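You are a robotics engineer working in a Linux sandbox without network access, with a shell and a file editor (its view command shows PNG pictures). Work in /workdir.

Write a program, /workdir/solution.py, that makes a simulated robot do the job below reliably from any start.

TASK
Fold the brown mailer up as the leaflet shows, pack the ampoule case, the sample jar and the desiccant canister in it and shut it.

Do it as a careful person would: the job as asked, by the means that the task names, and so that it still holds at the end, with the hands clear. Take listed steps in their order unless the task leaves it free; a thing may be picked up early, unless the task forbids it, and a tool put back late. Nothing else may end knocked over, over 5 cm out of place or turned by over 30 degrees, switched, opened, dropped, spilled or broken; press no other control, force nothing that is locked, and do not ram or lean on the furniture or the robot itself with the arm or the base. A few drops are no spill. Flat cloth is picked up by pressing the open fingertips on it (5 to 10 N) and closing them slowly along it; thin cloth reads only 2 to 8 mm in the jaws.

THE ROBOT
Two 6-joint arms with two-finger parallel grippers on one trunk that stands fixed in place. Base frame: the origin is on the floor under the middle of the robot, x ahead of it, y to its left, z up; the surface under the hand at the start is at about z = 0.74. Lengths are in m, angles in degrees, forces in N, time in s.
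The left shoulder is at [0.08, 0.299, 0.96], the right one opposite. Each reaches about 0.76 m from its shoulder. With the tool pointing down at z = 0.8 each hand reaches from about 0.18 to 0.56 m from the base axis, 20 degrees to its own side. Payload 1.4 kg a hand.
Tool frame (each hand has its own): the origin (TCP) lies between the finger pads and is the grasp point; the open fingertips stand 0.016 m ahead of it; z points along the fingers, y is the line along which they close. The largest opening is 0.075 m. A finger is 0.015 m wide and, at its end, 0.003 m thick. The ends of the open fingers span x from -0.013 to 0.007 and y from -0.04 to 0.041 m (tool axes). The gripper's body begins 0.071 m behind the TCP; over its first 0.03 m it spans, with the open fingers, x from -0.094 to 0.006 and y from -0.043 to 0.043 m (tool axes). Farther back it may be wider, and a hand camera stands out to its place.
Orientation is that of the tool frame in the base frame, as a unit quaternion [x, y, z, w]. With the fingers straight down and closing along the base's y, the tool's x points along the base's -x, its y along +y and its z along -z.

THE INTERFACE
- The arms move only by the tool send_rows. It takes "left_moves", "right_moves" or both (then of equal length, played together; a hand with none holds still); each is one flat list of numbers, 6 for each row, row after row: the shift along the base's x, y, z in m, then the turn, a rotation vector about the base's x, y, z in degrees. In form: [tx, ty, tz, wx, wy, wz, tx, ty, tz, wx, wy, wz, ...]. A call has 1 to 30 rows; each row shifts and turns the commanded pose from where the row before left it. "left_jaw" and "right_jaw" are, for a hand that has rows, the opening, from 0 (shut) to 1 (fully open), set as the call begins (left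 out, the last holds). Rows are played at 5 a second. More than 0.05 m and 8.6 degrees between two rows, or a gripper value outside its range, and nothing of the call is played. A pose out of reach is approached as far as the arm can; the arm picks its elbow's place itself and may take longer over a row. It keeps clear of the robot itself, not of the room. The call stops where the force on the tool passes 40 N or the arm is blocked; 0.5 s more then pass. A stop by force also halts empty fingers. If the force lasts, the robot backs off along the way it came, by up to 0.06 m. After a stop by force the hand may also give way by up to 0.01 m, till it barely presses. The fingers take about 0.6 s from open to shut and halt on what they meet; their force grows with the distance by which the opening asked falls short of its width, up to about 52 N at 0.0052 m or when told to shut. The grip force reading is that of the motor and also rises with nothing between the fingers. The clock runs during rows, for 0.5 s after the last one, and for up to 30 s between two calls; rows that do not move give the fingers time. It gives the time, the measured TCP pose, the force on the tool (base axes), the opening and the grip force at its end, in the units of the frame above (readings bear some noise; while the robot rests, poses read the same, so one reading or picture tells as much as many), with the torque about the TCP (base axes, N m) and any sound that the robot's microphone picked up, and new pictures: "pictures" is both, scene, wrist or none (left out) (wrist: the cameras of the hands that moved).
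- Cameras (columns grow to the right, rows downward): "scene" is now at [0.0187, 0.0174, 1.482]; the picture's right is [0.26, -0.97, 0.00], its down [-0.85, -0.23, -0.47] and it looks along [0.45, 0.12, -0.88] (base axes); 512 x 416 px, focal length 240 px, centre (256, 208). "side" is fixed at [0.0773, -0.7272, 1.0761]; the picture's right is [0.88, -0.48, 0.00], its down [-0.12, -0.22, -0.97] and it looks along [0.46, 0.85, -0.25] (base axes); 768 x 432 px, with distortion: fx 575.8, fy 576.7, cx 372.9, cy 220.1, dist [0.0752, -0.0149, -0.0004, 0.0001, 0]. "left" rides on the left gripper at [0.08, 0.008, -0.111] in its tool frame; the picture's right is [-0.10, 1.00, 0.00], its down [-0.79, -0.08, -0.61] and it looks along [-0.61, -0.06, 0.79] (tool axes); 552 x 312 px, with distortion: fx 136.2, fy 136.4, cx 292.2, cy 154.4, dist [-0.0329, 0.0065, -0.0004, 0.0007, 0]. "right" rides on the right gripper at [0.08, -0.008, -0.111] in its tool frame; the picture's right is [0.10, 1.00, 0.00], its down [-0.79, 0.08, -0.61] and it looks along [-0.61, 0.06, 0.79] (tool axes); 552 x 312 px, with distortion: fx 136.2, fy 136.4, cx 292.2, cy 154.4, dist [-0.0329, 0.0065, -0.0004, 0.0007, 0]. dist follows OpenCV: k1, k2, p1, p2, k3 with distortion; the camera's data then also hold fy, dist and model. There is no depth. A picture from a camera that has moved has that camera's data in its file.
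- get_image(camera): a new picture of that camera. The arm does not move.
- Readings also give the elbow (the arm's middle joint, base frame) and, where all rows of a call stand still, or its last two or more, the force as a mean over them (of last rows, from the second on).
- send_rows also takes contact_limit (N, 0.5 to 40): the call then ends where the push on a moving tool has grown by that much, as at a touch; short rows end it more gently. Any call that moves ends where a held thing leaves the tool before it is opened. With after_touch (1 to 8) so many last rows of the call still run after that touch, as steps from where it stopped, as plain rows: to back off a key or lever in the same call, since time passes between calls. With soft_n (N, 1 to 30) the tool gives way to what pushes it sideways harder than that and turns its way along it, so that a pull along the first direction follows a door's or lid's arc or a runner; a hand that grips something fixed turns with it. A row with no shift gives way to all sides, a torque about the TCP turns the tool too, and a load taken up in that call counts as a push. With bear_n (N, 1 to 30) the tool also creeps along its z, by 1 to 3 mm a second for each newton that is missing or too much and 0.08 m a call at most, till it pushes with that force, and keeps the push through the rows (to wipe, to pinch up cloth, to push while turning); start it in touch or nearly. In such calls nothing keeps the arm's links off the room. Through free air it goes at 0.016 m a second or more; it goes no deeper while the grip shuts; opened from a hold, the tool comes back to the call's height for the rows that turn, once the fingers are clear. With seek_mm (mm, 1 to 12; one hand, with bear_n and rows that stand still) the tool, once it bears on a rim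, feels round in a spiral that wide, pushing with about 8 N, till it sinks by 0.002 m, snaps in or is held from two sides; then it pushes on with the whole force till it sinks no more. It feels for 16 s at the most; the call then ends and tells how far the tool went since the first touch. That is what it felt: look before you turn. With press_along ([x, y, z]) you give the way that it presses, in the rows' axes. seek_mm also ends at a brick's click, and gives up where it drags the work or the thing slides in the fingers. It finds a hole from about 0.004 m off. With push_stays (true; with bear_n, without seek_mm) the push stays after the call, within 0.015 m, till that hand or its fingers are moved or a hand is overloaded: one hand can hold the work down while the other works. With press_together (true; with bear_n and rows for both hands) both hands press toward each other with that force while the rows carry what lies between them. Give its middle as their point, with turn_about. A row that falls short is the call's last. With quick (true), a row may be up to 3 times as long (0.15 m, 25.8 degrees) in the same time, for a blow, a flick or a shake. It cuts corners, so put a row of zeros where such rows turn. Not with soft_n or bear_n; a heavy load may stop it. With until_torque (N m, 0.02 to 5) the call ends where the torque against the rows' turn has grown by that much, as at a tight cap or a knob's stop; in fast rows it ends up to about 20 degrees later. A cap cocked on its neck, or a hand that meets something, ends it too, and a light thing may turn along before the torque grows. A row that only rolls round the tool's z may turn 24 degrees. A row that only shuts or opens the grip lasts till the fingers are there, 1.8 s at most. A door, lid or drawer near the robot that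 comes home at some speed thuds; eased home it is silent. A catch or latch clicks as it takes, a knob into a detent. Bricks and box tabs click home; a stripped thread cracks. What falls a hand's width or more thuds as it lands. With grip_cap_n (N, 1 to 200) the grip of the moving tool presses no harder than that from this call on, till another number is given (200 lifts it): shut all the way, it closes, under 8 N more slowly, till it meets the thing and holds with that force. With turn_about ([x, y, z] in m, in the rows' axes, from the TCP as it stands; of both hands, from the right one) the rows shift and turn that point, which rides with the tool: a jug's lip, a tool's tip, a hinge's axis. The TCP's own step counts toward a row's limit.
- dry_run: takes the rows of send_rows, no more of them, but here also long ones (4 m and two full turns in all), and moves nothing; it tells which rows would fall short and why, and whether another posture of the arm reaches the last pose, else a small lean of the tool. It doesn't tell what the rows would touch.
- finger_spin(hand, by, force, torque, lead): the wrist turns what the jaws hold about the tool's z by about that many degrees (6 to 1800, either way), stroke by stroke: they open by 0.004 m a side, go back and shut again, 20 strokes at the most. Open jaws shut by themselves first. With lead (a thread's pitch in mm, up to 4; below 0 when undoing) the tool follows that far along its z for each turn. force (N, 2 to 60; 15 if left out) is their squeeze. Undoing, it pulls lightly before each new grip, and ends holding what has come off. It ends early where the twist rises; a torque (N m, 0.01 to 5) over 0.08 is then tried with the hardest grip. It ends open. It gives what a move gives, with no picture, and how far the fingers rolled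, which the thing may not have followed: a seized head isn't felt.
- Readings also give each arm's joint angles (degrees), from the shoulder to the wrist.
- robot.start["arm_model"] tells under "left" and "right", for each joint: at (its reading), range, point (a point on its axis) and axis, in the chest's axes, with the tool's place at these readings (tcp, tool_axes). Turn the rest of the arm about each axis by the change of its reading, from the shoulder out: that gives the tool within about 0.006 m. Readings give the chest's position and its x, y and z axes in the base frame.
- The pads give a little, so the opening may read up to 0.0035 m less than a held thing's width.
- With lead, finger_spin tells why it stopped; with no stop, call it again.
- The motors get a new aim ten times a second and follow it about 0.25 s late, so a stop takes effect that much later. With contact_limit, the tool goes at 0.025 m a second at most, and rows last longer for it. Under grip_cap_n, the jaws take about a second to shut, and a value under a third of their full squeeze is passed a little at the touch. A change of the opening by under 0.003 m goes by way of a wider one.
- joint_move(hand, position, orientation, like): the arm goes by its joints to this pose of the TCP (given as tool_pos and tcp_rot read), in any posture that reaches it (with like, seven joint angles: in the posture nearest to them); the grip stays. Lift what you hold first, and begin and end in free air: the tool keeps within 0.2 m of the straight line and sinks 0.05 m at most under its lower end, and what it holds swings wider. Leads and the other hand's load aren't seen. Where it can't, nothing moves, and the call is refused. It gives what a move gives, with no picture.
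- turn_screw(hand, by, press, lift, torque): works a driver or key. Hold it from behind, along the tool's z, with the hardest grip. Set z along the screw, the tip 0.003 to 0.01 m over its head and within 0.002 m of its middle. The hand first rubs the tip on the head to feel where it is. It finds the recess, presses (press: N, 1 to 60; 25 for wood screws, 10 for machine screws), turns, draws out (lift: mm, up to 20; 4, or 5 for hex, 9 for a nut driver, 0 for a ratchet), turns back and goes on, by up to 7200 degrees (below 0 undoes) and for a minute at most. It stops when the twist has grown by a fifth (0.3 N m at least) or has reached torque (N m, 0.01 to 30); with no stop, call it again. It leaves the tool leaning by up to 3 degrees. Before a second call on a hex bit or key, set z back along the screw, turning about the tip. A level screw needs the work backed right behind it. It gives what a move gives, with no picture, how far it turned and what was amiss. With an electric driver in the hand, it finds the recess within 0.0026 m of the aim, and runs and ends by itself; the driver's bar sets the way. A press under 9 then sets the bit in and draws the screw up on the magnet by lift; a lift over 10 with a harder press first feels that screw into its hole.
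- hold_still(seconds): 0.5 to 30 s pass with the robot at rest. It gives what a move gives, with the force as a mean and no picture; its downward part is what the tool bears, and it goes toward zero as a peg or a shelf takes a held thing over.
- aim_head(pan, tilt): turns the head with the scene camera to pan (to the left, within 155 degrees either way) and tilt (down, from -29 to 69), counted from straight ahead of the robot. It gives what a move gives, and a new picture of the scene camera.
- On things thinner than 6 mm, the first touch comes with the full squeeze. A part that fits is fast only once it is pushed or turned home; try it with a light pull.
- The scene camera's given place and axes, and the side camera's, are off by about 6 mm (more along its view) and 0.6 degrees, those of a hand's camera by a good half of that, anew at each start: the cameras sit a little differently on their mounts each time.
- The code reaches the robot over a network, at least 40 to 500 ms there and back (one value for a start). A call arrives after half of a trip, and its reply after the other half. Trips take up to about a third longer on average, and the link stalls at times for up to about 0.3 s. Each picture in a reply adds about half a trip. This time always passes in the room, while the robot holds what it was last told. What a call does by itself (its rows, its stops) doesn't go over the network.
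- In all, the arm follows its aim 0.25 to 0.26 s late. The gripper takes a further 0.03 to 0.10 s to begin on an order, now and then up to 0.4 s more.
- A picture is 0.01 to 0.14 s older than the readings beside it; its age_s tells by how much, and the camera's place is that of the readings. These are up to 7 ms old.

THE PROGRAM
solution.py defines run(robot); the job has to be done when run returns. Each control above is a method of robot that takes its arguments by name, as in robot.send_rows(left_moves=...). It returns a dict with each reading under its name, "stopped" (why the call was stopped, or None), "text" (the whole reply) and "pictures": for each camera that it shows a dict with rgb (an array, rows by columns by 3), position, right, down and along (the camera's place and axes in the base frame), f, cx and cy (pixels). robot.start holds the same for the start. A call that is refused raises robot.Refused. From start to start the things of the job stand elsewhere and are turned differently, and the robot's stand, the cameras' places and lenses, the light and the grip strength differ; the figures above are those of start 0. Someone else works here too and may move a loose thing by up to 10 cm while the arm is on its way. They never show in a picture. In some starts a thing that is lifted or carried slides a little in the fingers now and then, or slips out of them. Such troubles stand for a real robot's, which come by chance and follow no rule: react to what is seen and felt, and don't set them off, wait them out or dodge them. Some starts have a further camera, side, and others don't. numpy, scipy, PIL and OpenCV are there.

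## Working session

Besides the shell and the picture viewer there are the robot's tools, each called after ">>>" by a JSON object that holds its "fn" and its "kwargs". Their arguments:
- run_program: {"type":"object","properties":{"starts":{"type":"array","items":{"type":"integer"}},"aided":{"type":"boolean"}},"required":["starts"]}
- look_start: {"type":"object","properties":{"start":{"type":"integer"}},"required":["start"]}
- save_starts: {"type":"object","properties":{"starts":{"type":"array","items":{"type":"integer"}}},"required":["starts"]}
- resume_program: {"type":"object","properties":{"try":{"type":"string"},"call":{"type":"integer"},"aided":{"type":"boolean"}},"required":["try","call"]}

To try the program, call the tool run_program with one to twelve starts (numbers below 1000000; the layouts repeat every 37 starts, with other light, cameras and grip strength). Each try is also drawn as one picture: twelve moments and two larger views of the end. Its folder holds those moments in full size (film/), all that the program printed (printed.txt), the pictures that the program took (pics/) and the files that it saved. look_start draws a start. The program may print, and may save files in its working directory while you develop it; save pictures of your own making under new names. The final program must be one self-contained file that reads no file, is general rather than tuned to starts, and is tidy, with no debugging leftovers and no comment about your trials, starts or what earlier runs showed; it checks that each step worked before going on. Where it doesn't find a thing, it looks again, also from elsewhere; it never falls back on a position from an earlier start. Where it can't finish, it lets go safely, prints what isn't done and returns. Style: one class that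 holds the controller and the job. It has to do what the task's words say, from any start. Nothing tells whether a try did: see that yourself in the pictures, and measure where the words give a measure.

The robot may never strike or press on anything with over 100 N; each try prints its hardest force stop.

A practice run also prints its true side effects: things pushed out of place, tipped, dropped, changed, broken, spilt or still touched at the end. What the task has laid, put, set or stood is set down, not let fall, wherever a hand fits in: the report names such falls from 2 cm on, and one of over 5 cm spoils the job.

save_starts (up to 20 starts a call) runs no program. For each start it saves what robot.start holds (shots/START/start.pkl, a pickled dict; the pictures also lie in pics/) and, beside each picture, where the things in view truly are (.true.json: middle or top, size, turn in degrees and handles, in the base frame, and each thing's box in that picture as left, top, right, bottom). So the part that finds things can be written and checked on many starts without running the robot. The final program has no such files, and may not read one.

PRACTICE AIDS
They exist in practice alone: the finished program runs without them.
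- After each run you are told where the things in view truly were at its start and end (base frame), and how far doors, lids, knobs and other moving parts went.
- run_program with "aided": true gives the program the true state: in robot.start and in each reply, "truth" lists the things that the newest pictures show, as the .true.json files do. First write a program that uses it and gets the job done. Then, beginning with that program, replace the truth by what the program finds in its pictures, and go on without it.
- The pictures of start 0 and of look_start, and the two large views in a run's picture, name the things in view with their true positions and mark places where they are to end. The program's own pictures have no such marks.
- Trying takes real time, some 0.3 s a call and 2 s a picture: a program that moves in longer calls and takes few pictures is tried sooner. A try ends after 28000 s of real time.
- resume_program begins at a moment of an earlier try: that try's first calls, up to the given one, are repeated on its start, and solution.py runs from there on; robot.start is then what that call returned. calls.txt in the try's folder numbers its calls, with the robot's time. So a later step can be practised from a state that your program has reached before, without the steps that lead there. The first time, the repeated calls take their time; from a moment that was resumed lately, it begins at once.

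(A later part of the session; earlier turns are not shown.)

```bash
cd /workdir; cat p6.py
```

```text
    # ------------------------------------------------------------ the front and back walls
    # For these the mailer lies across: one hand works from the lid's side, the other from the front wall's.

    def across(self):
        """The hand on the lid's side, the other, the line along which they work, and their attitude for a lean."""
        hand = 'left' if self.box()[1, 1] > 0 else 'right'
        return hand, OTHER[hand], -30 * SIDE[hand], lambda lean: attitude(90 - 90 * SIDE[hand], 0, -SIDE[hand] * lean)

    def lift_end(self):
        """Lift the lid's end by friction on its edge, so far that it stays up and a finger fits under it."""
        hand, _, u, lean = self.across()
        hinge, radius, upright = hinge_at((u, 115.2, 0), (0, 1, 0)), 155.8, lean(0)

        def edge(out, up, inward=0, down=0):
            return apply(hinge, (radius + out, up, 0)), upright, (0, -inward, -down)

        for _ in range(5):
            self.go(hand, [edge(7, 14), edge(6, 4), edge(6, 0, 0, 1.5), edge(2, 0, 0, 1.5), edge(-1, 0, 2, 2),
                           edge(-1, 0, 9, 2)], 10, jaw=0, braced=True)
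            self.go(hand, [edge(-1, 1, 9)] + [around(hinge, a, radius - 1, upright, 0, min(a / 14, 1.2), 9)
                                              for a in (6, 15, 28, 40, 50)], braced=True)
            x, y, _ = self.where(hand, hinge)
            angle, reached = atand(y, x), np.hypot(x, y)
            if abs(reached - radius) < 12:
                down = ((1, reached, 4.5), (0.7, radius - 1, 4.5), (0.4, radius - 1, 3), (0.3, radius + 2, 0))
                self.go(hand, [around(hinge, angle * t, r, upright, grip=grip) for t, r, grip in down] + [edge(12, 25)],
                        braced=True)
                return
            self.go(hand, [around(hinge, angle, radius + 13, upright), edge(12, 30)], braced=True)
        raise RuntimeError('the fingers slip off the end of the lid')

    def under_lid(self, holding_spot, holding_lean, force):
        """Hold the mailer down at a spot, and bring a finger under the lid's end."""
        hand, other, u, lean = self.across()
        flat = apply(self.frame('tuck'), (0, 268, 0))[2] < 16
        self.fly({other: self.at((u, holding_spot, 75), lean(holding_lean))[0],
                  hand: self.at((u, 285, 50), lean(0 if flat else 55))[0]}, 90, jaw=0)
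        self.press(other, (u, holding_spot), lean(holding_lean), force)
        if flat:
            self.lift_end()
        self.go(hand, [((u, 284, 14), lean(55)), ((u, 272, 5), lean(55)), ((u, 250, 6), lean(55))], 15)

    def crease_front(self):
        """Break the front crease by swinging all else up about it."""
        hand, other, u, lean = self.across()
        self.under_lid(-72, -25, 20)
        hinge = hinge_at((u, -54, 1.5), (0, 1, 0))
        up = ((6, 301), (15, 294), (25, 284), (35, 277), (45, 273), (55, 270), (66, 268), (75, 268))
        self.go(hand, [around(hinge, a, r, lean(55), 4, 0.7) for a, r in up])
        self.go(hand, [around(hinge, a, r, lean(55), 4) for a, r in ((55, 272), (40, 280), (26, 292), (16, 305), (10, 340))], 45)
        self.release([other])
        self.expect({'front': 16, 'lid': 14})

    def overfold(self, hand, wall, angle, spot, matrix):
        """Fold a wall in until its ears give way, so that it springs back no farther than upright."""
        self.bend(hand, wall, angle, 130, spot, matrix)
        spot = (spot[0], spot[1] + 2 * np.sign(spot[1]))
        self.go(hand, [self.behind(wall, 140, spot, matrix, 10)], 15, braced=True)
        for force in (22, 24, 26, 28) if wall == 'front' else (26, 27, 28, 29):
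            self.go(hand, [self.behind(wall, 147, spot, matrix, force)], 15, braced=True)
            self.wait(8)
            if self.felt(hand, wall, 147) > 158:
                break
        self.wait(5)
        spot = (spot[0], 100 * np.sign(spot[1]))
        self.go(hand, [self.behind(wall, a, spot, matrix, max(a - 85, 0) / 12) for a in (130, 110, 90, 72)], braced=True)
        self.expect({wall: 92, f'left {wall} ear': -44, f'right {wall} ear': -44})

    def fold_front(self):
        hand, other, u, lean = self.across()
        self.fly({hand: self.at((u, 50, 70), lean(45))[0], other: self.at((u, -130, 40), lean(-52))[0]}, 90, jaw=0)
        self.press(hand, (u, 16), lean(45), 18)
        self.go(other, [((u, -122, 14), lean(-52)), ((u, -112, 6), lean(-52)),
                        around(hinge_at((u, -54, 1.5), (0, -1, 0)), 18, 46, lean(-52), 4)], 15)
        self.overfold(other, 'front', 15, (u, -103), lean(-52))
        self.go(other, [((u, -85, 80), lean(-52))])
        self.release([hand])

    def fold_back(self):
        hand, other, u, lean = self.across()
        if self.crease('back') < 28:
            self.under_lid(-22, -3, 15)
            hinge = hinge_at((u, 54, 1.5), (0, 1, 0))
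            self.go(hand, [around(hinge, a, 198, lean(55), 4, 1) for a in (8, 20, 35, 50, 65, 80, 92)], 40)
            self.go(hand, [around(hinge, a, 198, lean(55), 4) for a in (75, 55, 35)] + [((u, 228, 60), lean(55))])
        else:
            self.fly({other: self.at((u, -22, 75), lean(-3))[0], hand: self.at((u, 285, 50), lean(55))[0]}, 90, jaw=0)
            self.press(other, (u, -22), lean(-3), 15)
        self.go(hand, [((u, v, z), lean(55)) for v, z in ((200, 25), (150, 14), (110, 14), (98, 18))])
        self.overfold(hand, 'back', 25, (u, 106), lean(55))
        self.go(hand, [((u, v, z), lean(55)) for v, z in ((110, 25), (250, 30), (290, 60))])
        self.release([other], 80)
        self.expect({'lid': -46})

    def expect(self, creases):
        for name, angle in creases.items():
            self.assume(name, angle, 4)

    def look(self, doubts=(), guesses=({},), hands=HANDS):
        self.stand_by(hands)
        self.inspect(doubts, guesses, ('scene', *hands))

    def raise_walls(self):
        def ears(wall, angle):
            return {f'{hand} {wall} ear': angle for hand in HANDS}

        def look_at_front():
            self.look({'front': (0, 110), 'lid': (-5, 45), 'back': (-5, 20), **ears('front', (-60, 5))},
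                      ({}, {'front': 5, **ears('front', 0)}))

        def look_at_back():
            self.look({'back': (0, 110), 'lid': (-70, 45), 'tuck': (-15, 20), 'front': (70, 110), **ears('back', (-60, 5))},
                      ({}, {'back': 30, 'lid': 20, **ears('back', 0)}))

        self.until('the front wall', lambda: self.crease('front') > 82,
                   lambda: self.fold_front() if self.crease('front') > 9 else self.crease_front(), look_at_front, 6)
        self.until('the back wall', lambda: self.crease('back') > 82, self.fold_back, look_at_back)

    def carry(self, goal):
        """Hold the mailer by its front wall and take it toward that place, as far as one grasp allows."""
        box, end, options = self.box(), on_table(goal), []
        path = [blend(box, end, t) for t in np.linspace(0, 1, 11)]
        for hand in HANDS:
            for u, heading, pitch in [(u, h, p) for p in (0, 25) for u in (35, -35, 62, -62) for h in (0, 180)]:
                grasp = pose(apply(self.frame('front'), (u, -90, 1.5)),
                             rot((90 - self.crease('front'), 0, 0)) @ attitude(heading, pitch))
                good = [self.reaches(hand, frame @ grasp) and self.reaches(hand, frame @ grasp @ pose((0, 0, -50)), 20)
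                        for frame in path]
                options.append(((good + [False]).index(False), SIDE[hand] * box[1, 1] < 0.5, -len(options), hand, grasp))
        count, _, _, hand, grasp = max(options)
        if count < 2:
            raise RuntimeError('the front wall is out of reach')
        self.park([OTHER[hand]])
        self.hop(hand, *way(grasp @ pose((0, 0, -45)))[:2], 90, jaw=30)
        self.go(hand, [way(grasp)], 15)
        self.pinch([hand])
        held = inv(self.tip(hand)) @ box
        self.move({hand: [(frame @ grasp, FREE) for frame in path[1:count]]}, 20)
        box = self.tip(hand) @ held
        self.assume(BOX, (box[0, 3], box[1, 3], atand(box[1, 0], box[0, 0])), (5, 5, 3))
        self.grip([hand], 30)
        self.release([hand], 45)

    def pinch(self, hands):
        """Shut the jaws on one thickness of card."""
        self.grip(hands, 0)
        if not all(1 < self.gap(hand) < 5 for hand in hands):
            raise RuntimeError('the fingers did not meet the card')

    def is_at(self, goal, shift, turn):
        return norm(self.x[BOX][:2] - goal[:2]) < shift and abs(wrap(self.x[BOX][2] - goal[2])) < turn

    def bring(self, goal, shift, turn):
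        """Carry the mailer to a place unless it is that near already."""
        self.until('turning the mailer', lambda: self.is_at(goal, shift, turn), lambda: self.carry(goal), self.look, 4)

    # ------------------------------------------------------------ the ears and the sides
    # From here on the lid points away from the robot, and each hand works on its own side, where u has the sign s.

    def hold_floor(self, hand, v=0, force=15):
        """Hold the floor down for the other hand; moving toward the front wall, the fingers stand it upright."""
        u, matrix = -42 * SIDE[hand], attitude(90, 22, -15 * SIDE[hand])
        self.hop(hand, (u, 0, 70), matrix, 100, jaw=0)
        self.go(hand, [((u, v / 6, 14), matrix), ((u, v, 13), matrix)], 20)
        self.go(hand, [((u, v, 6), matrix), ((u, v, 6), matrix, (0, 0, -force))], 10)

    def leave_floor(self, hand):
        tip = inv(self.box()) @ self.aim[hand][0]
        middle = pose((tip[0, 3], -4, 20), tip[:3, :3])
        self.go(hand, [way(tip), way(shifted(tip, (0, 0, 8))), way(middle), way(shifted(middle, (0, 0, 75)))])

    def fold_ear(self, hand, wall):
        """Push an ear right round against its wall, so that it springs back to about square."""
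        s, name = -SIDE[hand], f'{hand} {wall} ear'
        angle, spot = self.crease(name), (123 * s, 79 if wall == 'back' else -79)
        if wall == 'front':
            matrix = attitude(90 + 20 * s, 25, 6 * s)
            start = self.behind(name, min(angle, 0) - 25, spot, matrix)[0]
            self.hop(hand, start + (0, -10, 60), matrix, 80, jaw=0)
            self.go(hand, [(start, matrix)], 20)
            angle = self.bend(hand, name, min(angle, 0), 20, spot, matrix, 33)
            matrix = attitude(90 + 35 * s, 25, 30 * s)
        else:
            angle, matrix = 0, attitude(90, 25, 52 * s)
            self.hop(hand, (175 * s, 0, 60), matrix, 60, jaw=0)
            self.go(hand, [((165 * s, 112, 45), matrix)])
            self.go(hand, [((140 * s, 112, 24), matrix), ((116 * s, 112, 18), matrix), ((118 * s, 85, 20), matrix, (0, -1, 0)),
                           self.behind(name, 0, spot, matrix, 1.5)], 20)
        angle = self.bend(hand, name, angle, 165, spot, matrix, 40)
        self.wait(5)
        back = [self.behind(name, a, spot, matrix, max(a - 90, 0) / 35) for a in (130, 105, 80, 65)]
        self.go(hand, back, 15)
        self.go(hand, [(back[-1][0] + (40 * s, 0, 20), matrix)], 25)
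        self.expect({name: 0.58 * angle})

    def open_ears(self, hand):
        return [wall for wall in ('front', 'back') if self.crease(f'{hand} {wall} ear') < 76]

    def fold_ears(self, hand):
        self.hold_floor(OTHER[hand], -29, 17)
        for wall in self.open_ears(hand):
            self.fold_ear(hand, wall)
        self.leave_floor(OTHER[hand])

    def ear_grasp(self, hand, wall, angle):
        """The grasp that holds an ear square to its wall, and the wall at that angle."""
        s, t, name = -SIDE[hand], 1 if wall == 'back' else -1, f'{hand} {wall} ear'
        point = apply(self.frame(name, {wall: angle, name: 90}), (s * (118 + 2 * t), 82 * t, 1.5))
        return pose(point, rot((t * (angle - 90), 0, 0)) @ attitude(90, 28 if wall == 'back' else 15))

    def square_ear(self, hand, wall):
        """Take hold of an ear, and by it set its wall upright."""
        grasp = self.ear_grasp(hand, wall, self.crease(wall))
        self.hop(hand, grasp[:3, 3] + (0, 0, 48), grasp[:3, :3], 78, jaw=34)
        self.go(hand, [way(grasp)], 15)
        self.pinch([hand])
        self.go(hand, [way(self.ear_grasp(hand, wall, 93), (0, 0, -2))], 10, rest=3)
        self.go(hand, [way(self.ear_grasp(hand, wall, 90))], 10)
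        self.expect({wall: 90, f'{hand} {wall} ear': 90})

    def leave_ear(self, hand):
        self.grip([hand], 24)
        self.release([hand], 50)

    def crease_side(self, hand):
        """Square a side's ears, then break its crease by tipping the mailer over it."""
        s = -SIDE[hand]
        self.hold_floor(OTHER[hand])
        self.square_ear(hand, 'front')
        self.leave_ear(hand)
        self.square_ear(hand, 'back')
        self.leave_floor(OTHER[hand])
        if self.crease(hand + ' outer') < 14:
            self.park([OTHER[hand]])
            for wall_angle, tilts, rest in ((93, (14, 28, 42, 55), 8), (90, (42, 28, 14, 0), 0)):
                grasp = self.ear_grasp(hand, 'back', wall_angle)
                self.go(hand, [way(about(np.array([93.3 * s, 0, 1.5]), (0, s * a, 0)) @ grasp, (0, 0, -1.5)) for a in tilts],
                        20, rest=rest)
            self.expect({hand + ' outer': 26})
        self.leave_ear(hand)

    def straddle(self, hand, outer, rim, inner, lean, gap=None, reach=40, push=2.8, hug=0):
        """A waypoint with the upper fingertip on the inner wall, and the gap that lays the lower one on the outer."""
        s, angles = -SIDE[hand], {hand + ' outer': outer, hand + ' rim': rim, hand + ' inner': inner}
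        inside, outside = self.frame(hand + ' inner', angles), self.frame(hand + ' outer', angles)
        upper, line = apply(inside, (s * (158 + reach), 0, 0)), np.array([-s * cosd(lean), 0, sind(lean)])
        gap = gap or apply(inv(outside), upper)[2] / (line @ outside[:3, 2])
        return (upper - line * gap / 2, attitude(90, 15, s * lean), push * inside[:3, 2] + hug * outside[:3, 2]), gap

    def roll_side(self, hand):
        """Raise a side, roll its inner wall over the ears and lock the tabs."""
        s, angle = -SIDE[hand], self.crease(hand + ' outer')
        hinge, matrix = hinge_at((93.3 * s, 0, 1.5), (s, 0, 0)), attitude(90, 15, 35 * s)
        self.hold_floor(OTHER[hand])
        if self.crease(hand + ' rim') + self.crease(hand + ' inner') < 40:
            start = around(hinge, min(angle, 40) - 12, 112, matrix, 4)
            self.hop(hand, start[0] + (24 * s, 0, 25), matrix, 85, jaw=0)
            rising = ((min(angle, 40), 108), (45, 104), (65, 101), (80, 98), (88, 96))
            self.go(hand, [(start[0] + (24 * s, 0, 0), matrix), start]
                    + [around(hinge, a, r, matrix, 4, 1.3) for a, r in rising], 25, braced=True)
            for gap in (19, 38, 56):
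                self.go(hand, [self.straddle(hand, 88, 4, 2, 38, gap + 6 * (gap < 50), 32, 1.5)[0]], 15, jaw=gap, braced=True)
            stages = ((20, 42, 36, 0), (35, 42, 39, 0), (50, 42, 42, 0), (66, 34, 43, 1), (82, 24, 44, 2))
            self.go(hand, [self.straddle(hand, 90, rim, 12, lean, 56.5, reach, hug=hug)[0] for rim, lean, reach, hug in stages],
                    15, braced=True)
        else:
            matrix, half = attitude(90, 15, 42 * s), 37.5 * np.array([-s * cosd(42), 0, sind(42)])
            lower = [around(hinge, a, r, matrix, push=push) for a, r, push in
                     ((angle - 14, 80, 0), (angle - 6, 60, 0), ((angle + 90) / 2, 46, 2), (90, 34, 3))]
            self.hop(hand, lower[0][0] + half + (10 * s, 0, 25), matrix, 110, jaw=75)
            self.go(hand, [(point + half, matrix, force) for point, _, force in lower], 15, braced=True)
            self.go(hand, [self.straddle(hand, 90, 82, 12, 24, 56, 44, hug=2)[0]], 10, jaw=56, braced=True)
        for inner, lean in ((28, 15), (48, 8)):
            waypoint, gap = self.straddle(hand, 90, 96, inner, lean, reach=47, push=3, hug=2)
            self.go(hand, [waypoint], 10, jaw=gap, braced=True)
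        self.lock_side(hand)
        self.release([hand], 70)
        self.leave_floor(OTHER[hand])

    def lock_side(self, hand):
        """Squeeze the double wall and draw it down until both tabs are heard to click."""
        s, self.clicks = -SIDE[hand], 0

        def astride(gap, z, outward=0, down=0):
            return (s * (94.8 - gap / 2), 0, z), attitude(90, 12), (s * outward, 0, -down)

        self.go(hand, [astride(36, 13, -2, 2), astride(26, 10, 0, 2)], 8, jaw=36, braced=True)
        for harder in (0, 2, 4):
            self.grip([hand], 0, 8, grip_cap_n=26)
            if self.clicks < 2:
                self.go(hand, [astride(10, 10), astride(10, 10), astride(10, 4, 5, 8), astride(10, 4, 5, 16 + harder)], 8,
                        rest=3, grip_cap_n=9 + 1.5 * harder)
                self.go(hand, [astride(10, self.where(hand)[2])], 8)
            if self.clicks >= 2:
                self.locked.add(hand)
                break
            self.grip([hand], 14)
            self.go(hand, [astride(14, 13)], 8)
        self.grip([hand], 30, grip_cap_n=200)

    def look_at_side(self, hand):
        outer, rim, inner = (f'{hand} {part}' for part in ('outer', 'rim', 'inner'))
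        shut = {outer: 90, rim: 84, inner: 96}
        if hand in self.locked:
            self.expect(shut)
            self.look({outer: (20, 95)}, ({}, {outer: 39, rim: 68, inner: 41}))
        else:
            self.look({outer: (0, 95), rim: (0, 90), inner: (0, 100)}, ({}, shut, {outer: 39, rim: 68, inner: 41}))
        if self.crease(outer) > 80 and self.crease(rim) + self.crease(inner) > 150:
            self.expect(shut)
            self.locked.add(hand)
        else:
            self.locked.discard(hand)

    def close_sides(self, place):
        def look_at_ears(hand):
            self.look({f'{hand} front ear': (-60, 125), f'{hand} back ear': (-60, 125), 'front': (55, 105),
                       'back': (55, 105), 'lid': (-70, -20), hand + ' outer': (0, 40)})

        for hand in HANDS[::-1]:
            self.until(f'the {hand} ears', lambda: not self.open_ears(hand), lambda: self.fold_ears(hand),
                       lambda: look_at_ears(hand))
        for hand in HANDS[::-1]:
            self.bring(place, 30, 12)
            self.until(f'the {hand} side', lambda: self.crease(hand + ' outer') > 14, lambda: self.crease_side(hand),
                       lambda: look_at_ears(hand))
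        for hand in HANDS[::-1]:
            self.bring(place, 30, 12)
            self.until(f'locking the {hand} side', lambda: hand in self.locked, lambda: self.roll_side(hand),
                       lambda: self.look_at_side(hand))

    # ------------------------------------------------------------ the lid

    def wing_grasp(self, hand, angle, out=22):
        s, name = -SIDE[hand], hand + ' wing'
        return self.frame(name, {name: angle}) @ pose((s * (82 + out), 176.2, 1.5), np.array([[0, 0, -s], [-1, 0, 0], [0, s, 0]]))

    def crease_wings(self):
        """Take both wings and turn each in beyond square, while the other hand steadies the lid."""
        inward = self.frame('lid')[:3, 2]

        def beside(hand, out):
            return self.wing_grasp(hand, 0, out)[:3, 3] - 3 * inward, self.wing_grasp(hand, 24)[:3, :3]

        self.fly({h: self.at(*beside(h, 72))[0] for h in HANDS}, 130, jaw=44)
        self.both(lambda h: [beside(h, 24)], 15)
        self.both(lambda h: [way(self.wing_grasp(h, 24))], 4, jaw=0, rest=2)
        for right, left in (((24, 110), (24, 50)), ((110, 50), (50, 110)), ((50, 55), (110, 55))):
            self.both(lambda h: [way(self.wing_grasp(h, a)) for a in np.linspace(*(left if h == 'left' else right), 5)[1:]],
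                      rest=8 * (max(right[1], left[1]) > 90))
        self.grip(HANDS, 30, 2)
        self.both(lambda h: [way(self.wing_grasp(h, 55, 65))])
        self.expect({h + ' wing': 55 for h in HANDS})

    def pinch_wings(self):
        """Squeeze both wings flat against the lid, so that they spring back to about square."""
        def astride(hand, angle, gap, push=0, away=0):
            s, name = -SIDE[hand], hand + ' wing'
            wing, slant = self.frame(name, {name: angle}), self.wing_grasp(hand, 20)
            point = apply(wing, (s * 116, 176, 0)) - self.frame(name, {name: 20})[:3, 2] * gap / 2
            return point + (s * away, 0, 0), slant[:3, :3], push * wing[:3, 2]

        self.fly({h: self.at(*astride(h, 50, 47, away=45))[0] for h in HANDS}, 100, jaw=47)
        self.both(lambda h: [astride(h, a, 47, push) for a, push in ((50, 0), (70, 2), (90, 3), (110, 3), (125, 2))], 12)
        self.both(lambda h: [astride(h, 148, 29)], 6, jaw=29)
        self.both(lambda h: [astride(h, 160, 24)], 6)
        self.grip(HANDS, 0, 15, grip_cap_n=15)
        self.both(lambda h: [astride(h, 125, 47)], 6, jaw=47, grip_cap_n=200)
        self.both(lambda h: [astride(h, 100, 47), astride(h, 90, 47, away=45)], 15)
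        self.expect({h + ' wing': 98 for h in HANDS})

    def fold_wings(self):
        def least():
            return min(self.crease(h + ' wing') for h in HANDS)

        self.until('the wings', lambda: least() > 86, lambda: self.pinch_wings() if least() > 35 else self.crease_wings(),
                   lambda: self.look({'left wing': (0, 125), 'right wing': (0, 125), 'lid': (-70, -15)}), 5)

    def hold_rim(self):
        """The left hand holds the mailer down by its left side, if it does not already."""
        if not self.aim['left'][1].any():
            matrix = attitude(90, 10, -24)
            self.hop('left', (-90, -10, 85), matrix, 110, jaw=0)
            self.go('left', [((-90, -10, 68), matrix), ((-90, -10, 64), matrix), ((-90, -10, 64), matrix, (0, 0, -27))], 10)

    def lower_lid(self):
        """Push the lid shut once, its tuck still straight, so that it stays leaning over the mailer."""
        def behind(angle, push=0):
            return self.behind('tuck', angle, (58, 238), attitude(90, 10, np.interp(angle, (-10, 70), (75, 35))), push, 'lid')

        self.hold_rim()
        angle = self.crease('lid')
        point, matrix, _ = behind(angle - 8)
        self.hop('right', point + (45, 0, 0), matrix, 130, jaw=0)
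        self.go('right', [(point, matrix)], 20)
        self.go('right', [behind(a, np.interp(a, (angle, 40, 88), (0.5, 1.5, 2))) for a in np.linspace(angle, 88, 8)], 18,
                braced=True, rest=10)
        self.go('right', [behind(70, 0.5), behind(50), behind(30), (behind(30)[0] + (50, 0, 10), behind(30)[1])], 20)
        self.expect({'lid': 50})

    def fold_tuck(self):
        """Take the tuck and fold it down, raising the lid as it goes."""
        def grasp(lid, tuck, out=28):
            return way(self.frame('tuck', {'lid': lid, 'tuck': tuck})
                       @ pose((28, 216.8 + out, 1.5), rot((0, 0, -38)) @ np.array([[1, 0, 0], [0, 0, -1], [0, 1, 0]])))

        self.hold_rim()
        start = np.array([self.crease('lid'), self.crease('tuck')])
        self.hop('right', *grasp(*start, 75)[:2], 170, jaw=50)
        self.go('right', [grasp(*start)], 15)
        self.pinch(['right'])
        self.go('right', [grasp(*angles) for angles in np.linspace(start, (-20, 104), 8)[1:]], 15, braced=True, rest=5)
        self.go('right', [grasp(*angles) for angles in np.linspace((-20, 104), (10, 56), 5)[1:]], 15, braced=True)
        self.grip(['right'], 50, 2)
        self.go('right', [grasp(14, 54, 75)])
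        self.expect({'lid': 20, 'tuck': 54})

    def tuck_in(self):
        """Squeeze the tuck against the wings, lead it in behind the front wall and press the lid shut."""
        def leaning(lean):
            return rot((lean, 0, 0)) @ attitude(180, 32)

        def on_tuck(lid, tuck, lean, gap, extra=None, down=0):
            flap, cover = (self.frame(name, {'lid': lid, 'tuck': tuck}) for name in ('tuck', 'lid'))
            point = apply(flap, (10, 251.8, 0))
            to_hinge = apply(cover, (10, 112.2, 1.5)) - point
            to_hinge /= norm(to_hinge)
            push = 0 if extra is None else 5 * ramp(tuck, 50, 100) / (to_hinge @ flap[:3, 2]) + extra
            return point + rot((lean, 0, 0))[:, 1] * gap / 2, leaning(lean), push * to_hinge + down * cover[:3, 2]

        def on_lid(lid, lean, gap, push):
            cover = self.frame('lid', {'lid': lid})
            return apply(cover, (10, 181.8, 0)) - rot((lean, 0, 0))[:, 1] * gap / 2, leaning(lean), push * cover[:3, 2]

        self.hold_rim()
        lid, tuck = self.crease('lid'), self.crease('tuck')
        point, matrix, _ = on_tuck(lid, tuck, 8, 56)
        self.hop('right', point + (0, 0, 14), matrix, 185, jaw=56)
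        self.go('right', [(point, matrix)] + [on_tuck(a, b, 8, 56, 0.5) for a, b in
                                              np.linspace((lid, tuck), (max(lid, 36), 112), 5)[1:]], 8, braced=True)
        self.go('right', [on_tuck(40, 112, 8, 44, 1)], 6, jaw=44, braced=True)
        self.grip(['right'], 0, 7, grip_cap_n=8)
        gap = self.gap('right')
        if gap < 20:
            raise RuntimeError('the fingers slipped off the tuck')
        self.go('right', [on_tuck(45, 114, 12, gap), on_tuck(55, 114, 22, gap, down=1), on_tuck(68, 114, 34, gap, down=2)],
                8, braced=True)
        gap += 6
        self.go('right', [on_lid(70, 28, gap, 3)], 8, jaw=gap, grip_cap_n=200, braced=True)
        self.go('right', [on_lid(74, 16, gap, 3.5), on_lid(80, 6, gap, 4)], 8, braced=True)
        self.go('right', [on_lid(87, -3, gap, 5), on_lid(87, -3, gap, 9)], 6, braced=True, rest=20)
        self.release(['right'], 70)
        self.expect({'lid': 91, 'tuck': 88})

    def shut_lid(self):
        def step():
            if self.crease('tuck') > 35:
                self.tuck_in()
            elif self.crease('lid') > 10:
                self.fold_tuck()
            else:
                self.lower_lid()

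        def check():
            if self.crease('lid') > 80:
                self.release(['left'])
            self.stand_by([h for h in HANDS if not self.aim[h][1].any()], 190)
            self.inspect({'lid': (-70, 97), 'tuck': (-10, 110), 'back': (75, 100)},
                         ({}, {'lid': 50, 'tuck': 60}, {'lid': 50, 'tuck': 0}))

        self.until('shutting the lid', lambda: self.crease('lid') + self.crease('back') > 174 and self.crease('tuck') > 70,
                   step, check, 7)

    # ------------------------------------------------------------ the job

    def stages(self):
        return [('finding the things', self.survey),
                ('clearing the bench', self.clear_bench),
                ('laying out the blank', self.lay_out),
                ('raising the front and back walls', self.raise_walls),
                ('turning the mailer', lambda: self.bring(self.places[1], 12, 4)),
                ('folding in the ears and locking the sides', lambda: self.close_sides(self.places[1])),
                ('packing the things', self.pack),
                ('folding the wings', self.fold_wings),
                ('shutting the lid', self.shut_lid)]

    def work(self):
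        stages = self.stages()
        try:
            while stages:
                stages[0][1]()
                stages.pop(0)
            print('The mailer is folded, packed and shut.')
        except (RuntimeError, self.robot.Refused) as trouble:
            print(f'Gave up: {trouble}. Not done: {", ".join(name for name, _ in stages)}.')
        try:
            if stages:
                self.let_go()
            self.park(HANDS)
        except (RuntimeError, self.robot.Refused) as trouble:
            print(f'The hands could not be taken clear: {trouble}.')


def run(robot):
    Packer(robot).work()
```

```bash
cd /workdir; echo ------; cat dev.py; echo ------; cat solution.py; echo ------; cat mock.py; echo -----; cat tr.py geo.py; cat mk.sh; ls runs | tail -30
```

```text
------
import os,pickle,numpy as np,cv2,traceback,copy
from core import *
import core
np.set_printoptions(precision=1,suppress=True,linewidth=220)
TN={'front wall':'front','back wall':'back','lid':'lid','tuck flap':'tuck'}
for h in HANDS: TN.update({h+' front ear':h+' front ear',h+' back ear':h+' back ear',h+' lid wing':h+' wing',h+' outer wall':h+' outer',h+' wall top':h+' rim',h+' inner wall':h+' inner'})
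I=lambda v:','.join('%d'%round(a) for a in v)
def short(n): w=n.split(); return n if len(w)==1 else w[0][0].upper()+(''.join(a[0] for a in w[1:]) if len(w)>2 else w[1][:3])
def truth_of(r):
    A={};B=None
    for t in r.get('truth',[]):
        if t['name']=='brown mailer': B=np.array([t['centre'][0]*1e3,t['centre'][1]*1e3,t['yaw'],t['tilt']])
        elif 'now' in t and t['name'][13:] in TN: A[TN[t['name'][13:]]]=t['now']
    for t in r.get('truth',[]):
        w=t['name'].split()[-2:]
        if w[-1]=='ear' and w[0] not in A and B is not None:
            a=np.array(t['axis'])*np.sign(t['axis'][2]); A[w[0]]=atand(a[2],(a@rot((0,0,B[2])))[1]*(1 if w[0]=='back' else -1))
    return B,A
def overlay(P,pic,k=2,edges=True):
    im=cv2.resize(np.ascontiguousarray(pic['rgb'][...,::-1]),None,fx=k,fy=k,interpolation=cv2.INTER_CUBIC)
    if edges:
        for p in P.card_edges(pic,P.x)[0]: cv2.circle(im,tuple(np.round((p+0.5)*k-0.5).astype(int).tolist()),1,(255,0,255),-1)
    return im
class Tap:
    """logs every call"""
    def __init__(s,r,n=0): s.r=r; s.start=r.start; s.log=[]; s.n=n; s.Refused=getattr(r,'Refused',Exception); s.truth=r.start
    def __getattr__(s,name):
        def f(**k):
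            r=getattr(s.r,name)(**k); s.log.append((name,k,r)); s.n+=name!='dry_run'
            if r.get('truth'): s.truth=r
            return r
        return f
class Dev(Packer):
    strict=True; keys=(); peek=False
    def __init__(s,robot,state=None):
        if state: s.robot=Tap(robot); s.now=robot.start; s.touch={h:np.zeros(3) for h in HANDS}
        else: super().__init__(Tap(robot))
        s.mock=getattr(robot,'mock',None) is True; s.f=open('out.txt','w'); s.shots=[]; s.data=[]; s.true={}
        if state:
            d=pickle.load(open(state,'rb')); s.robot.n=d.pop('n'); last=d.pop('last'); s.__dict__.update(d)
            for h in HANDS:
                new=s.read(h); s.now=last; old=s.read(h); s.now=robot.start
                if norm((new-old)[:3,3])>2:
                    dq=inverse(h,new)[0]-inverse(h,old)[0]; s.sent[h]=forward(h,inverse(h,s.sent[h])[0]+dq)[0]; s.angles[h]=s.angles[h]+dq; s.aim[h]=(s.tip(h),s.aim[h][1]); s.say('RESYNC',h,I((new-old)[:3,3]))
    def resync(s,h,say=False):
        if s.mock: return
        old=s.sent[h]; s.sent[h]=forward(h,inverse(h,s.read(h))[0]+s.slack[h])[0]; (say or norm((s.sent[h]-old)[:3,3])>6) and s.say('resync',h,I((s.sent[h]-old)[:3,3]))
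    def save(s,name):
        if s.mock: return
        d={k:v for k,v in s.__dict__.items() if k not in('robot','now','f','shots','data','mock')}
        name=os.path.basename(os.getcwd())[:3]+name; pickle.dump(dict(d,n=s.robot.n,last={k:v for k,v in s.now.items() if k!='pictures'}),open('/workdir/st/%s.pkl'%name,'wb')); s.say('SAVED',name,'call',s.robot.n)
    def say(s,*a): print(*a,file=s.f,flush=True)
    def tr(s):
        B,A=truth_of(s.robot.truth); s.true.update(A)
        A={short(k):'%.0f'%(round(v)+0) for k,v in sorted(A.items())}; A['M']='' if B is None else '%d,%d,%d/%d'%tuple(B); last=s.__dict__.setdefault('shown',{})
        out=' '.join(k+'='+v for k,v in A.items() if last.get(k,'0')!=v); last.update(A); return out+''.join(' ?'+short(k) for k in s.keys if short(k) not in A)
    def cheat(s,box=False,angles=True):
        if s.mock: return
        B,A=truth_of(s.robot.truth); s.true.update(A)
        if box and B is not None: s.assume(BOX,B[:3],[1,1,.5])
        if angles:
            for k,v in s.true.items(): s.assume(k,v,0.5 if k in A else 5)
    def move(s,paths,step=35,jaws=None,rest=0,*a,tag=None,**o):
        if a: s.say('  RESUMED')
        elif tag and s.peek: o.setdefault('pictures',s.peek)
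        why=super().move(paths,step,jaws,rest,*a,**o)
        if tag or why:
            for h in paths:
                B=inv(s.box()); t=(B@s.tip(h))[:3,3]; snd=[l for l in s.now['text'].split('\n') if any(w in l for w in('heard','short','reach','meet'))]
                s.say(s.robot.n,tag,h[0].upper(),I(t),'e',I(t-(B@paths[h][-1][0])[:3,3]),'F',I(s.effort(h)),*(['g%.1f'%s.gap(h)] if s.gap(h)>.3 else []),s.tr(),(why or '')[:150],*[l[:170] for l in snd])
        if why and s.strict and not a: raise Setback(why)
        return why
    def note(s,*a):
        hs=[h for h in a if isinstance(h,str) and h in HANDS]
        s.say(s.robot.n,*[('%.1f'%v if isinstance(v,(float,np.floating)) else v) for v in a],*(['F',s.effort(hs[0]),'o',s.where(OTHER[hs[0]])] if hs else []),s.tr(),*s.sounds())
    def sounds(s): return [l for l in s.now['text'].split('\n') if any(w in l for w in('heard','short','reach','meet'))]
    def both(s,l,r,step=35,jaws=None,**o): return s.move({'left':[s.at(*p) for p in l],'right':[s.at(*p) for p in r]},step,jaws,**o)
    def see(s,*cams,show=False,fingers=False,cheat=True):
        if s.mock: return
        for c in cams:
            p=s.shoot(c)
            if cheat: s.cheat()
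            s.data.append(dict(pic={k:v for k,v in p.items() if k not in('brown','light')},x=s.x.copy(),cov=s.cov.copy(),mount=s.mount,true=dict(s.true),B=truth_of(s.robot.truth)[0],n=s.robot.n))
            if fingers and c in HANDS: s.fit_fingers(p)
            r,_=s.fit_card(p); s.say('  see',c,len(r),(abs(np.nan_to_num(r,nan=9))<1).sum(),I(s.x[BOX]))
            if show: s.add(overlay(s,p,2)[:560,150:959] if c in HANDS else overlay(s,p))
    def add(s,im):
        im=cv2.resize(im,(520,360),interpolation=cv2.INTER_AREA if im.shape[0]>360 else cv2.INTER_CUBIC); cv2.putText(im,str(s.robot.n),(4,18),0,0.6,(0,0,255),2); s.shots.append(im)
    def snap(s,cam='side',at=(0,0,30),half=(130,90)):
        if s.mock: return
        c=s.robot.get_image(camera=cam)['pictures'][cam]; im=np.ascontiguousarray(c['rgb'][...,::-1])
        if cam in HANDS: return s.add(im[:250,110:470])
        u,v=project(c,apply(inv(s.stated(c))@s.box(),at)); s.add(cv2.getRectSubPix(im,(2*half[0],2*half[1]),(float(u),float(v))))
    def done(s):
        pickle.dump(s.robot.log,open('log.pkl','wb')); pickle.dump(s.data,open('data.pkl','wb'))
        S=s.shots or [np.zeros((10,10,3),np.uint8)]; S=S+[S[0]*0]*(-len(S)%3); im=np.vstack([np.hstack(S[i:i+3]) for i in range(0,len(S),3)])
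        cv2.imwrite('/workdir/v/last.png',im); cv2.imwrite('shots.png',im)
        s.f.close(); open('/workdir/v/last.txt','w').write(open('out.txt').read())
def low(p,R,g,F=(0,0,0)):
    y=R[:,1]*np.sign(R[2,1]); return (np.array(p)+y*g/2,R,F)
------
import sys; sys.path.insert(0,'/workdir')
import traceback
import dev,exp
def run(robot):
    P=getattr(exp,'Exp',dev.Dev)(robot,exp.STATE)
    try: exp.main(P)
    except Exception: P.say(traceback.format_exc()[-500:] if sys.exc_info()[0].__name__!='Setback' else 'SETBACK %s'%str(sys.exc_info()[1])[:80]); P.snap()
    P.done()
------
import sys,pickle,numpy as np,kin,job
from job import *
from geo import start
np.set_printoptions(precision=1,suppress=True,linewidth=200)
def short(n): w=n.split(); return n if len(w)==1 else w[0][0].upper()+(''.join(a[0] for a in w[1:]) if len(w)>2 else w[1][:3])
def clear(S,frames):
    o={}
    for k,(n,v) in enumerate(PANELS.items()):
        Q=apply(inv(frames[k]),S[:,:3]); P=np.array(v[3],float); E=np.roll(P,-1,0)-P
        d=Q[:,None,:2]-P; t=np.clip((d*E).sum(2)/(E*E).sum(1),0,1); e=norm(d-t[...,None]*E,axis=2).min(1)
        e[panel_at(Q)==k]=0
        o[short(n)]=(np.hypot(e,Q[:,2]-1.5)-1.5-S[:,3]).min()
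    return o
def body(h,tip,gap):
    M=tip@inv(TIP); M[:3,3]/=1e3; return kin.body(h,M,gap/1e3)
def caller():
    f=sys._getframe(2)
    while f.f_code.co_name in('go','both','hop','fly','move','<lambda>','press','release','bend','park','stand_by','look','grip','pinch') : f=f.f_back
    return '%s:%d'%(f.f_code.co_name,f.f_lineno)
class Rob:
    Refused=KeyError
    def __init__(s,st): s.start=st
    def __getattr__(s,n): return lambda **k:s.start
class Mock(Packer):
    t=0; card=False; verbose=True; skip=1
    def __init__(s,st=36):
        super().__init__(Rob(start(st))); s.worst={}; s.pts=[]; s.cm=dict(s.sent)
    def move(s,paths,step=35,jaws=(),rest=0,braced=False,**o):
        s.jaw.update(jaws); w={}; where=caller(); flying=sys._getframe(1).f_code.co_name=='fly'
        R={h:s.route(h,p,step) for h,p in paths.items()}; n=max(map(len,R.values())); s.t+=0.2*(n+rest)+0.8
        def lo(k,v): w[k]=min(w.get(k,1e9),v)
        for i in list(range(0,n-1,s.skip))+[n-1]:
            for h in R: s.aim[h]=R[h][min(i,len(R[h])-1)]
            B={h:body(h,s.aim[h][0],s.jaw[h]) for h in HANDS}; lo('arms',kin.dist(B['left'][0],B['right'][0])*1e3)
            for h in R:
                s.cm[h]=s.command(h,*s.aim[h])
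                if braced: b=OTHER[h]; s.cm[b]=s.command(b,s.aim[b][0],s.aim[b][1]-s.aim[h][1]*(.5,.5,0))
            C={h:body(h,s.cm[h]@TIP,s.jaw[h])[0] for h in HANDS}; lo('cmd',kin.dist(C['left'],C['right'])*1e3)
            for h in R:
                S,q,m=B[h]; qc=s.angles[h]; lo(h[0]+'reach',min(m*1e3,inverse(h,forward(h,qc)[0])[1])); lo(h[0]+'lim',np.minimum(qc-LOWEST,HIGHEST-qc).min()); lo(h[0]+'plate',min(kin.plate(S),kin.plate(C[h]))*1e3)
                S=S*1e3; far=norm(S[:,:3]-s.aim[h][0][:3,3],axis=1)>75; lo(h[0]+'table',(S[far,2]-S[far,3]-740).min()); s.pts.append(S[:-7])
                if s.card and (flying or s.card=='all'):
                    for k,v in clear(S,panel_frames(s.box(),s.x[CREASES])).items():
                        if v<6: lo(h[0]+':'+k,v)
        for k,v in w.items(): s.worst[k]=min(s.worst.get(k,(1e9,)),(v,where))
        t=' '.join('%s=%.0f'%kv for kv in w.items() if kv[1]<(30 if kv[0]=='arms' else 6 if 'lim' in kv[0] else 12))
        if t and s.verbose: print(where,t)
    def grip(s,hands,gap,rows=3,**o): s.jaw.update(dict.fromkeys(hands,gap)); s.t+=.2*rows+.8; s.clicks+=o.get('grip_cap_n')==9
    def pinch(s,hands): s.grip(hands,0)
    def gap(s,h): return 38
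    def wait(s,t): s.t+=t
    def inspect(s,*a,**k): s.t+=3
    def felt(s,h,n,a): return a+12*(a==147)
    def lock_side(s,h): super().lock_side(h); s.locked.add(h)
    def effort(s,h): return s.aim[h][1]@s.box()[:3,:3]
    def tip(s,h): return s.aim[h][0] if h in s.aim else Packer.tip(s,h)
def phaseA(P,A): P.x[BOX]=A; P.park(HANDS); P.stand_by(); P.raise_walls()
def startB(P,B):
    P.x[BOX]=B; P.expect({'front':94,'back':91,'lid':-46,**{f'{h} {w} ear':-44 for h in HANDS for w in('front','back')}}); P.park(HANDS); P.stand_by(); P.worst={}
def phaseB(P,B): P.close_sides(np.array(B,float)); P.fold_wings(); P.shut_lid()
if __name__=='__main__':
    P=Mock(); P.card=True; B=(405,70,-90)
    phaseA(P,(410,98,180)); print(P.t); P.bring(np.array(B),12,4); print(P.t); phaseB(P,B); print(P.t)
-----
import json,glob,pickle,numpy as np
def truth(s):
    T={}
    for f in glob.glob(f'shots/{s}/pics/*.true.json'):
        for t in json.load(open(f))['things']:
            T.setdefault(t['name'],t)
    return T
import numpy as np,cv2,pickle
def proj(c,P):
    P=np.asarray(P,float)-np.asarray(c['position'])
    x=P@np.asarray(c['right']);y=P@np.asarray(c['down']);z=P@np.asarray(c['along'])
    z=np.where(z>1e-4,z,1e-4)
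    a,b=x/z,y/z
    if 'dist' in c:
        k1,k2,p1,p2,k3=c['dist'];r=a*a+b*b
        s=1+k1*r+k2*r*r+k3*r**3
        a,b=a*s+2*p1*a*b+p2*(r+2*a*a),b*s+p1*(r+2*b*b)+2*p2*a*b
    return np.stack([c['f']*a+c['cx'],c.get('fy',c['f'])*b+c['cy']],-1)
def top(c,xr,yr,res,z=0.74):
    X,Y=np.meshgrid(np.arange(xr[1],xr[0],-res),np.arange(yr[1],yr[0],-res),indexing='ij')
    uv=proj(c,np.stack([X,Y,np.full_like(X,z)],-1)).astype(np.float32)
    return cv2.remap(np.ascontiguousarray(c['rgb'][...,::-1]),uv[...,0],uv[...,1],cv2.INTER_CUBIC)
def start(s): return pickle.load(open(f'shots/{s}/start.pkl','rb'))
cd /workdir; cat p0.py p1.py p2.py p3.py p4.py p5.py p6.py > job.py
039_start36
040_start36
041_start36
042_start36
043_start36
044_start36
045_start36
046_start36
047_start36
048_start36
049_start36
050_start36
051_start36
052_start36
053_start36
054_start36
055_start36
056_start36
057_start36
058_start36
059_start36
060_start36
061_start12
061_start13
061_start16
061_start2
061_start21
061_start23
061_start32
061_start6
```

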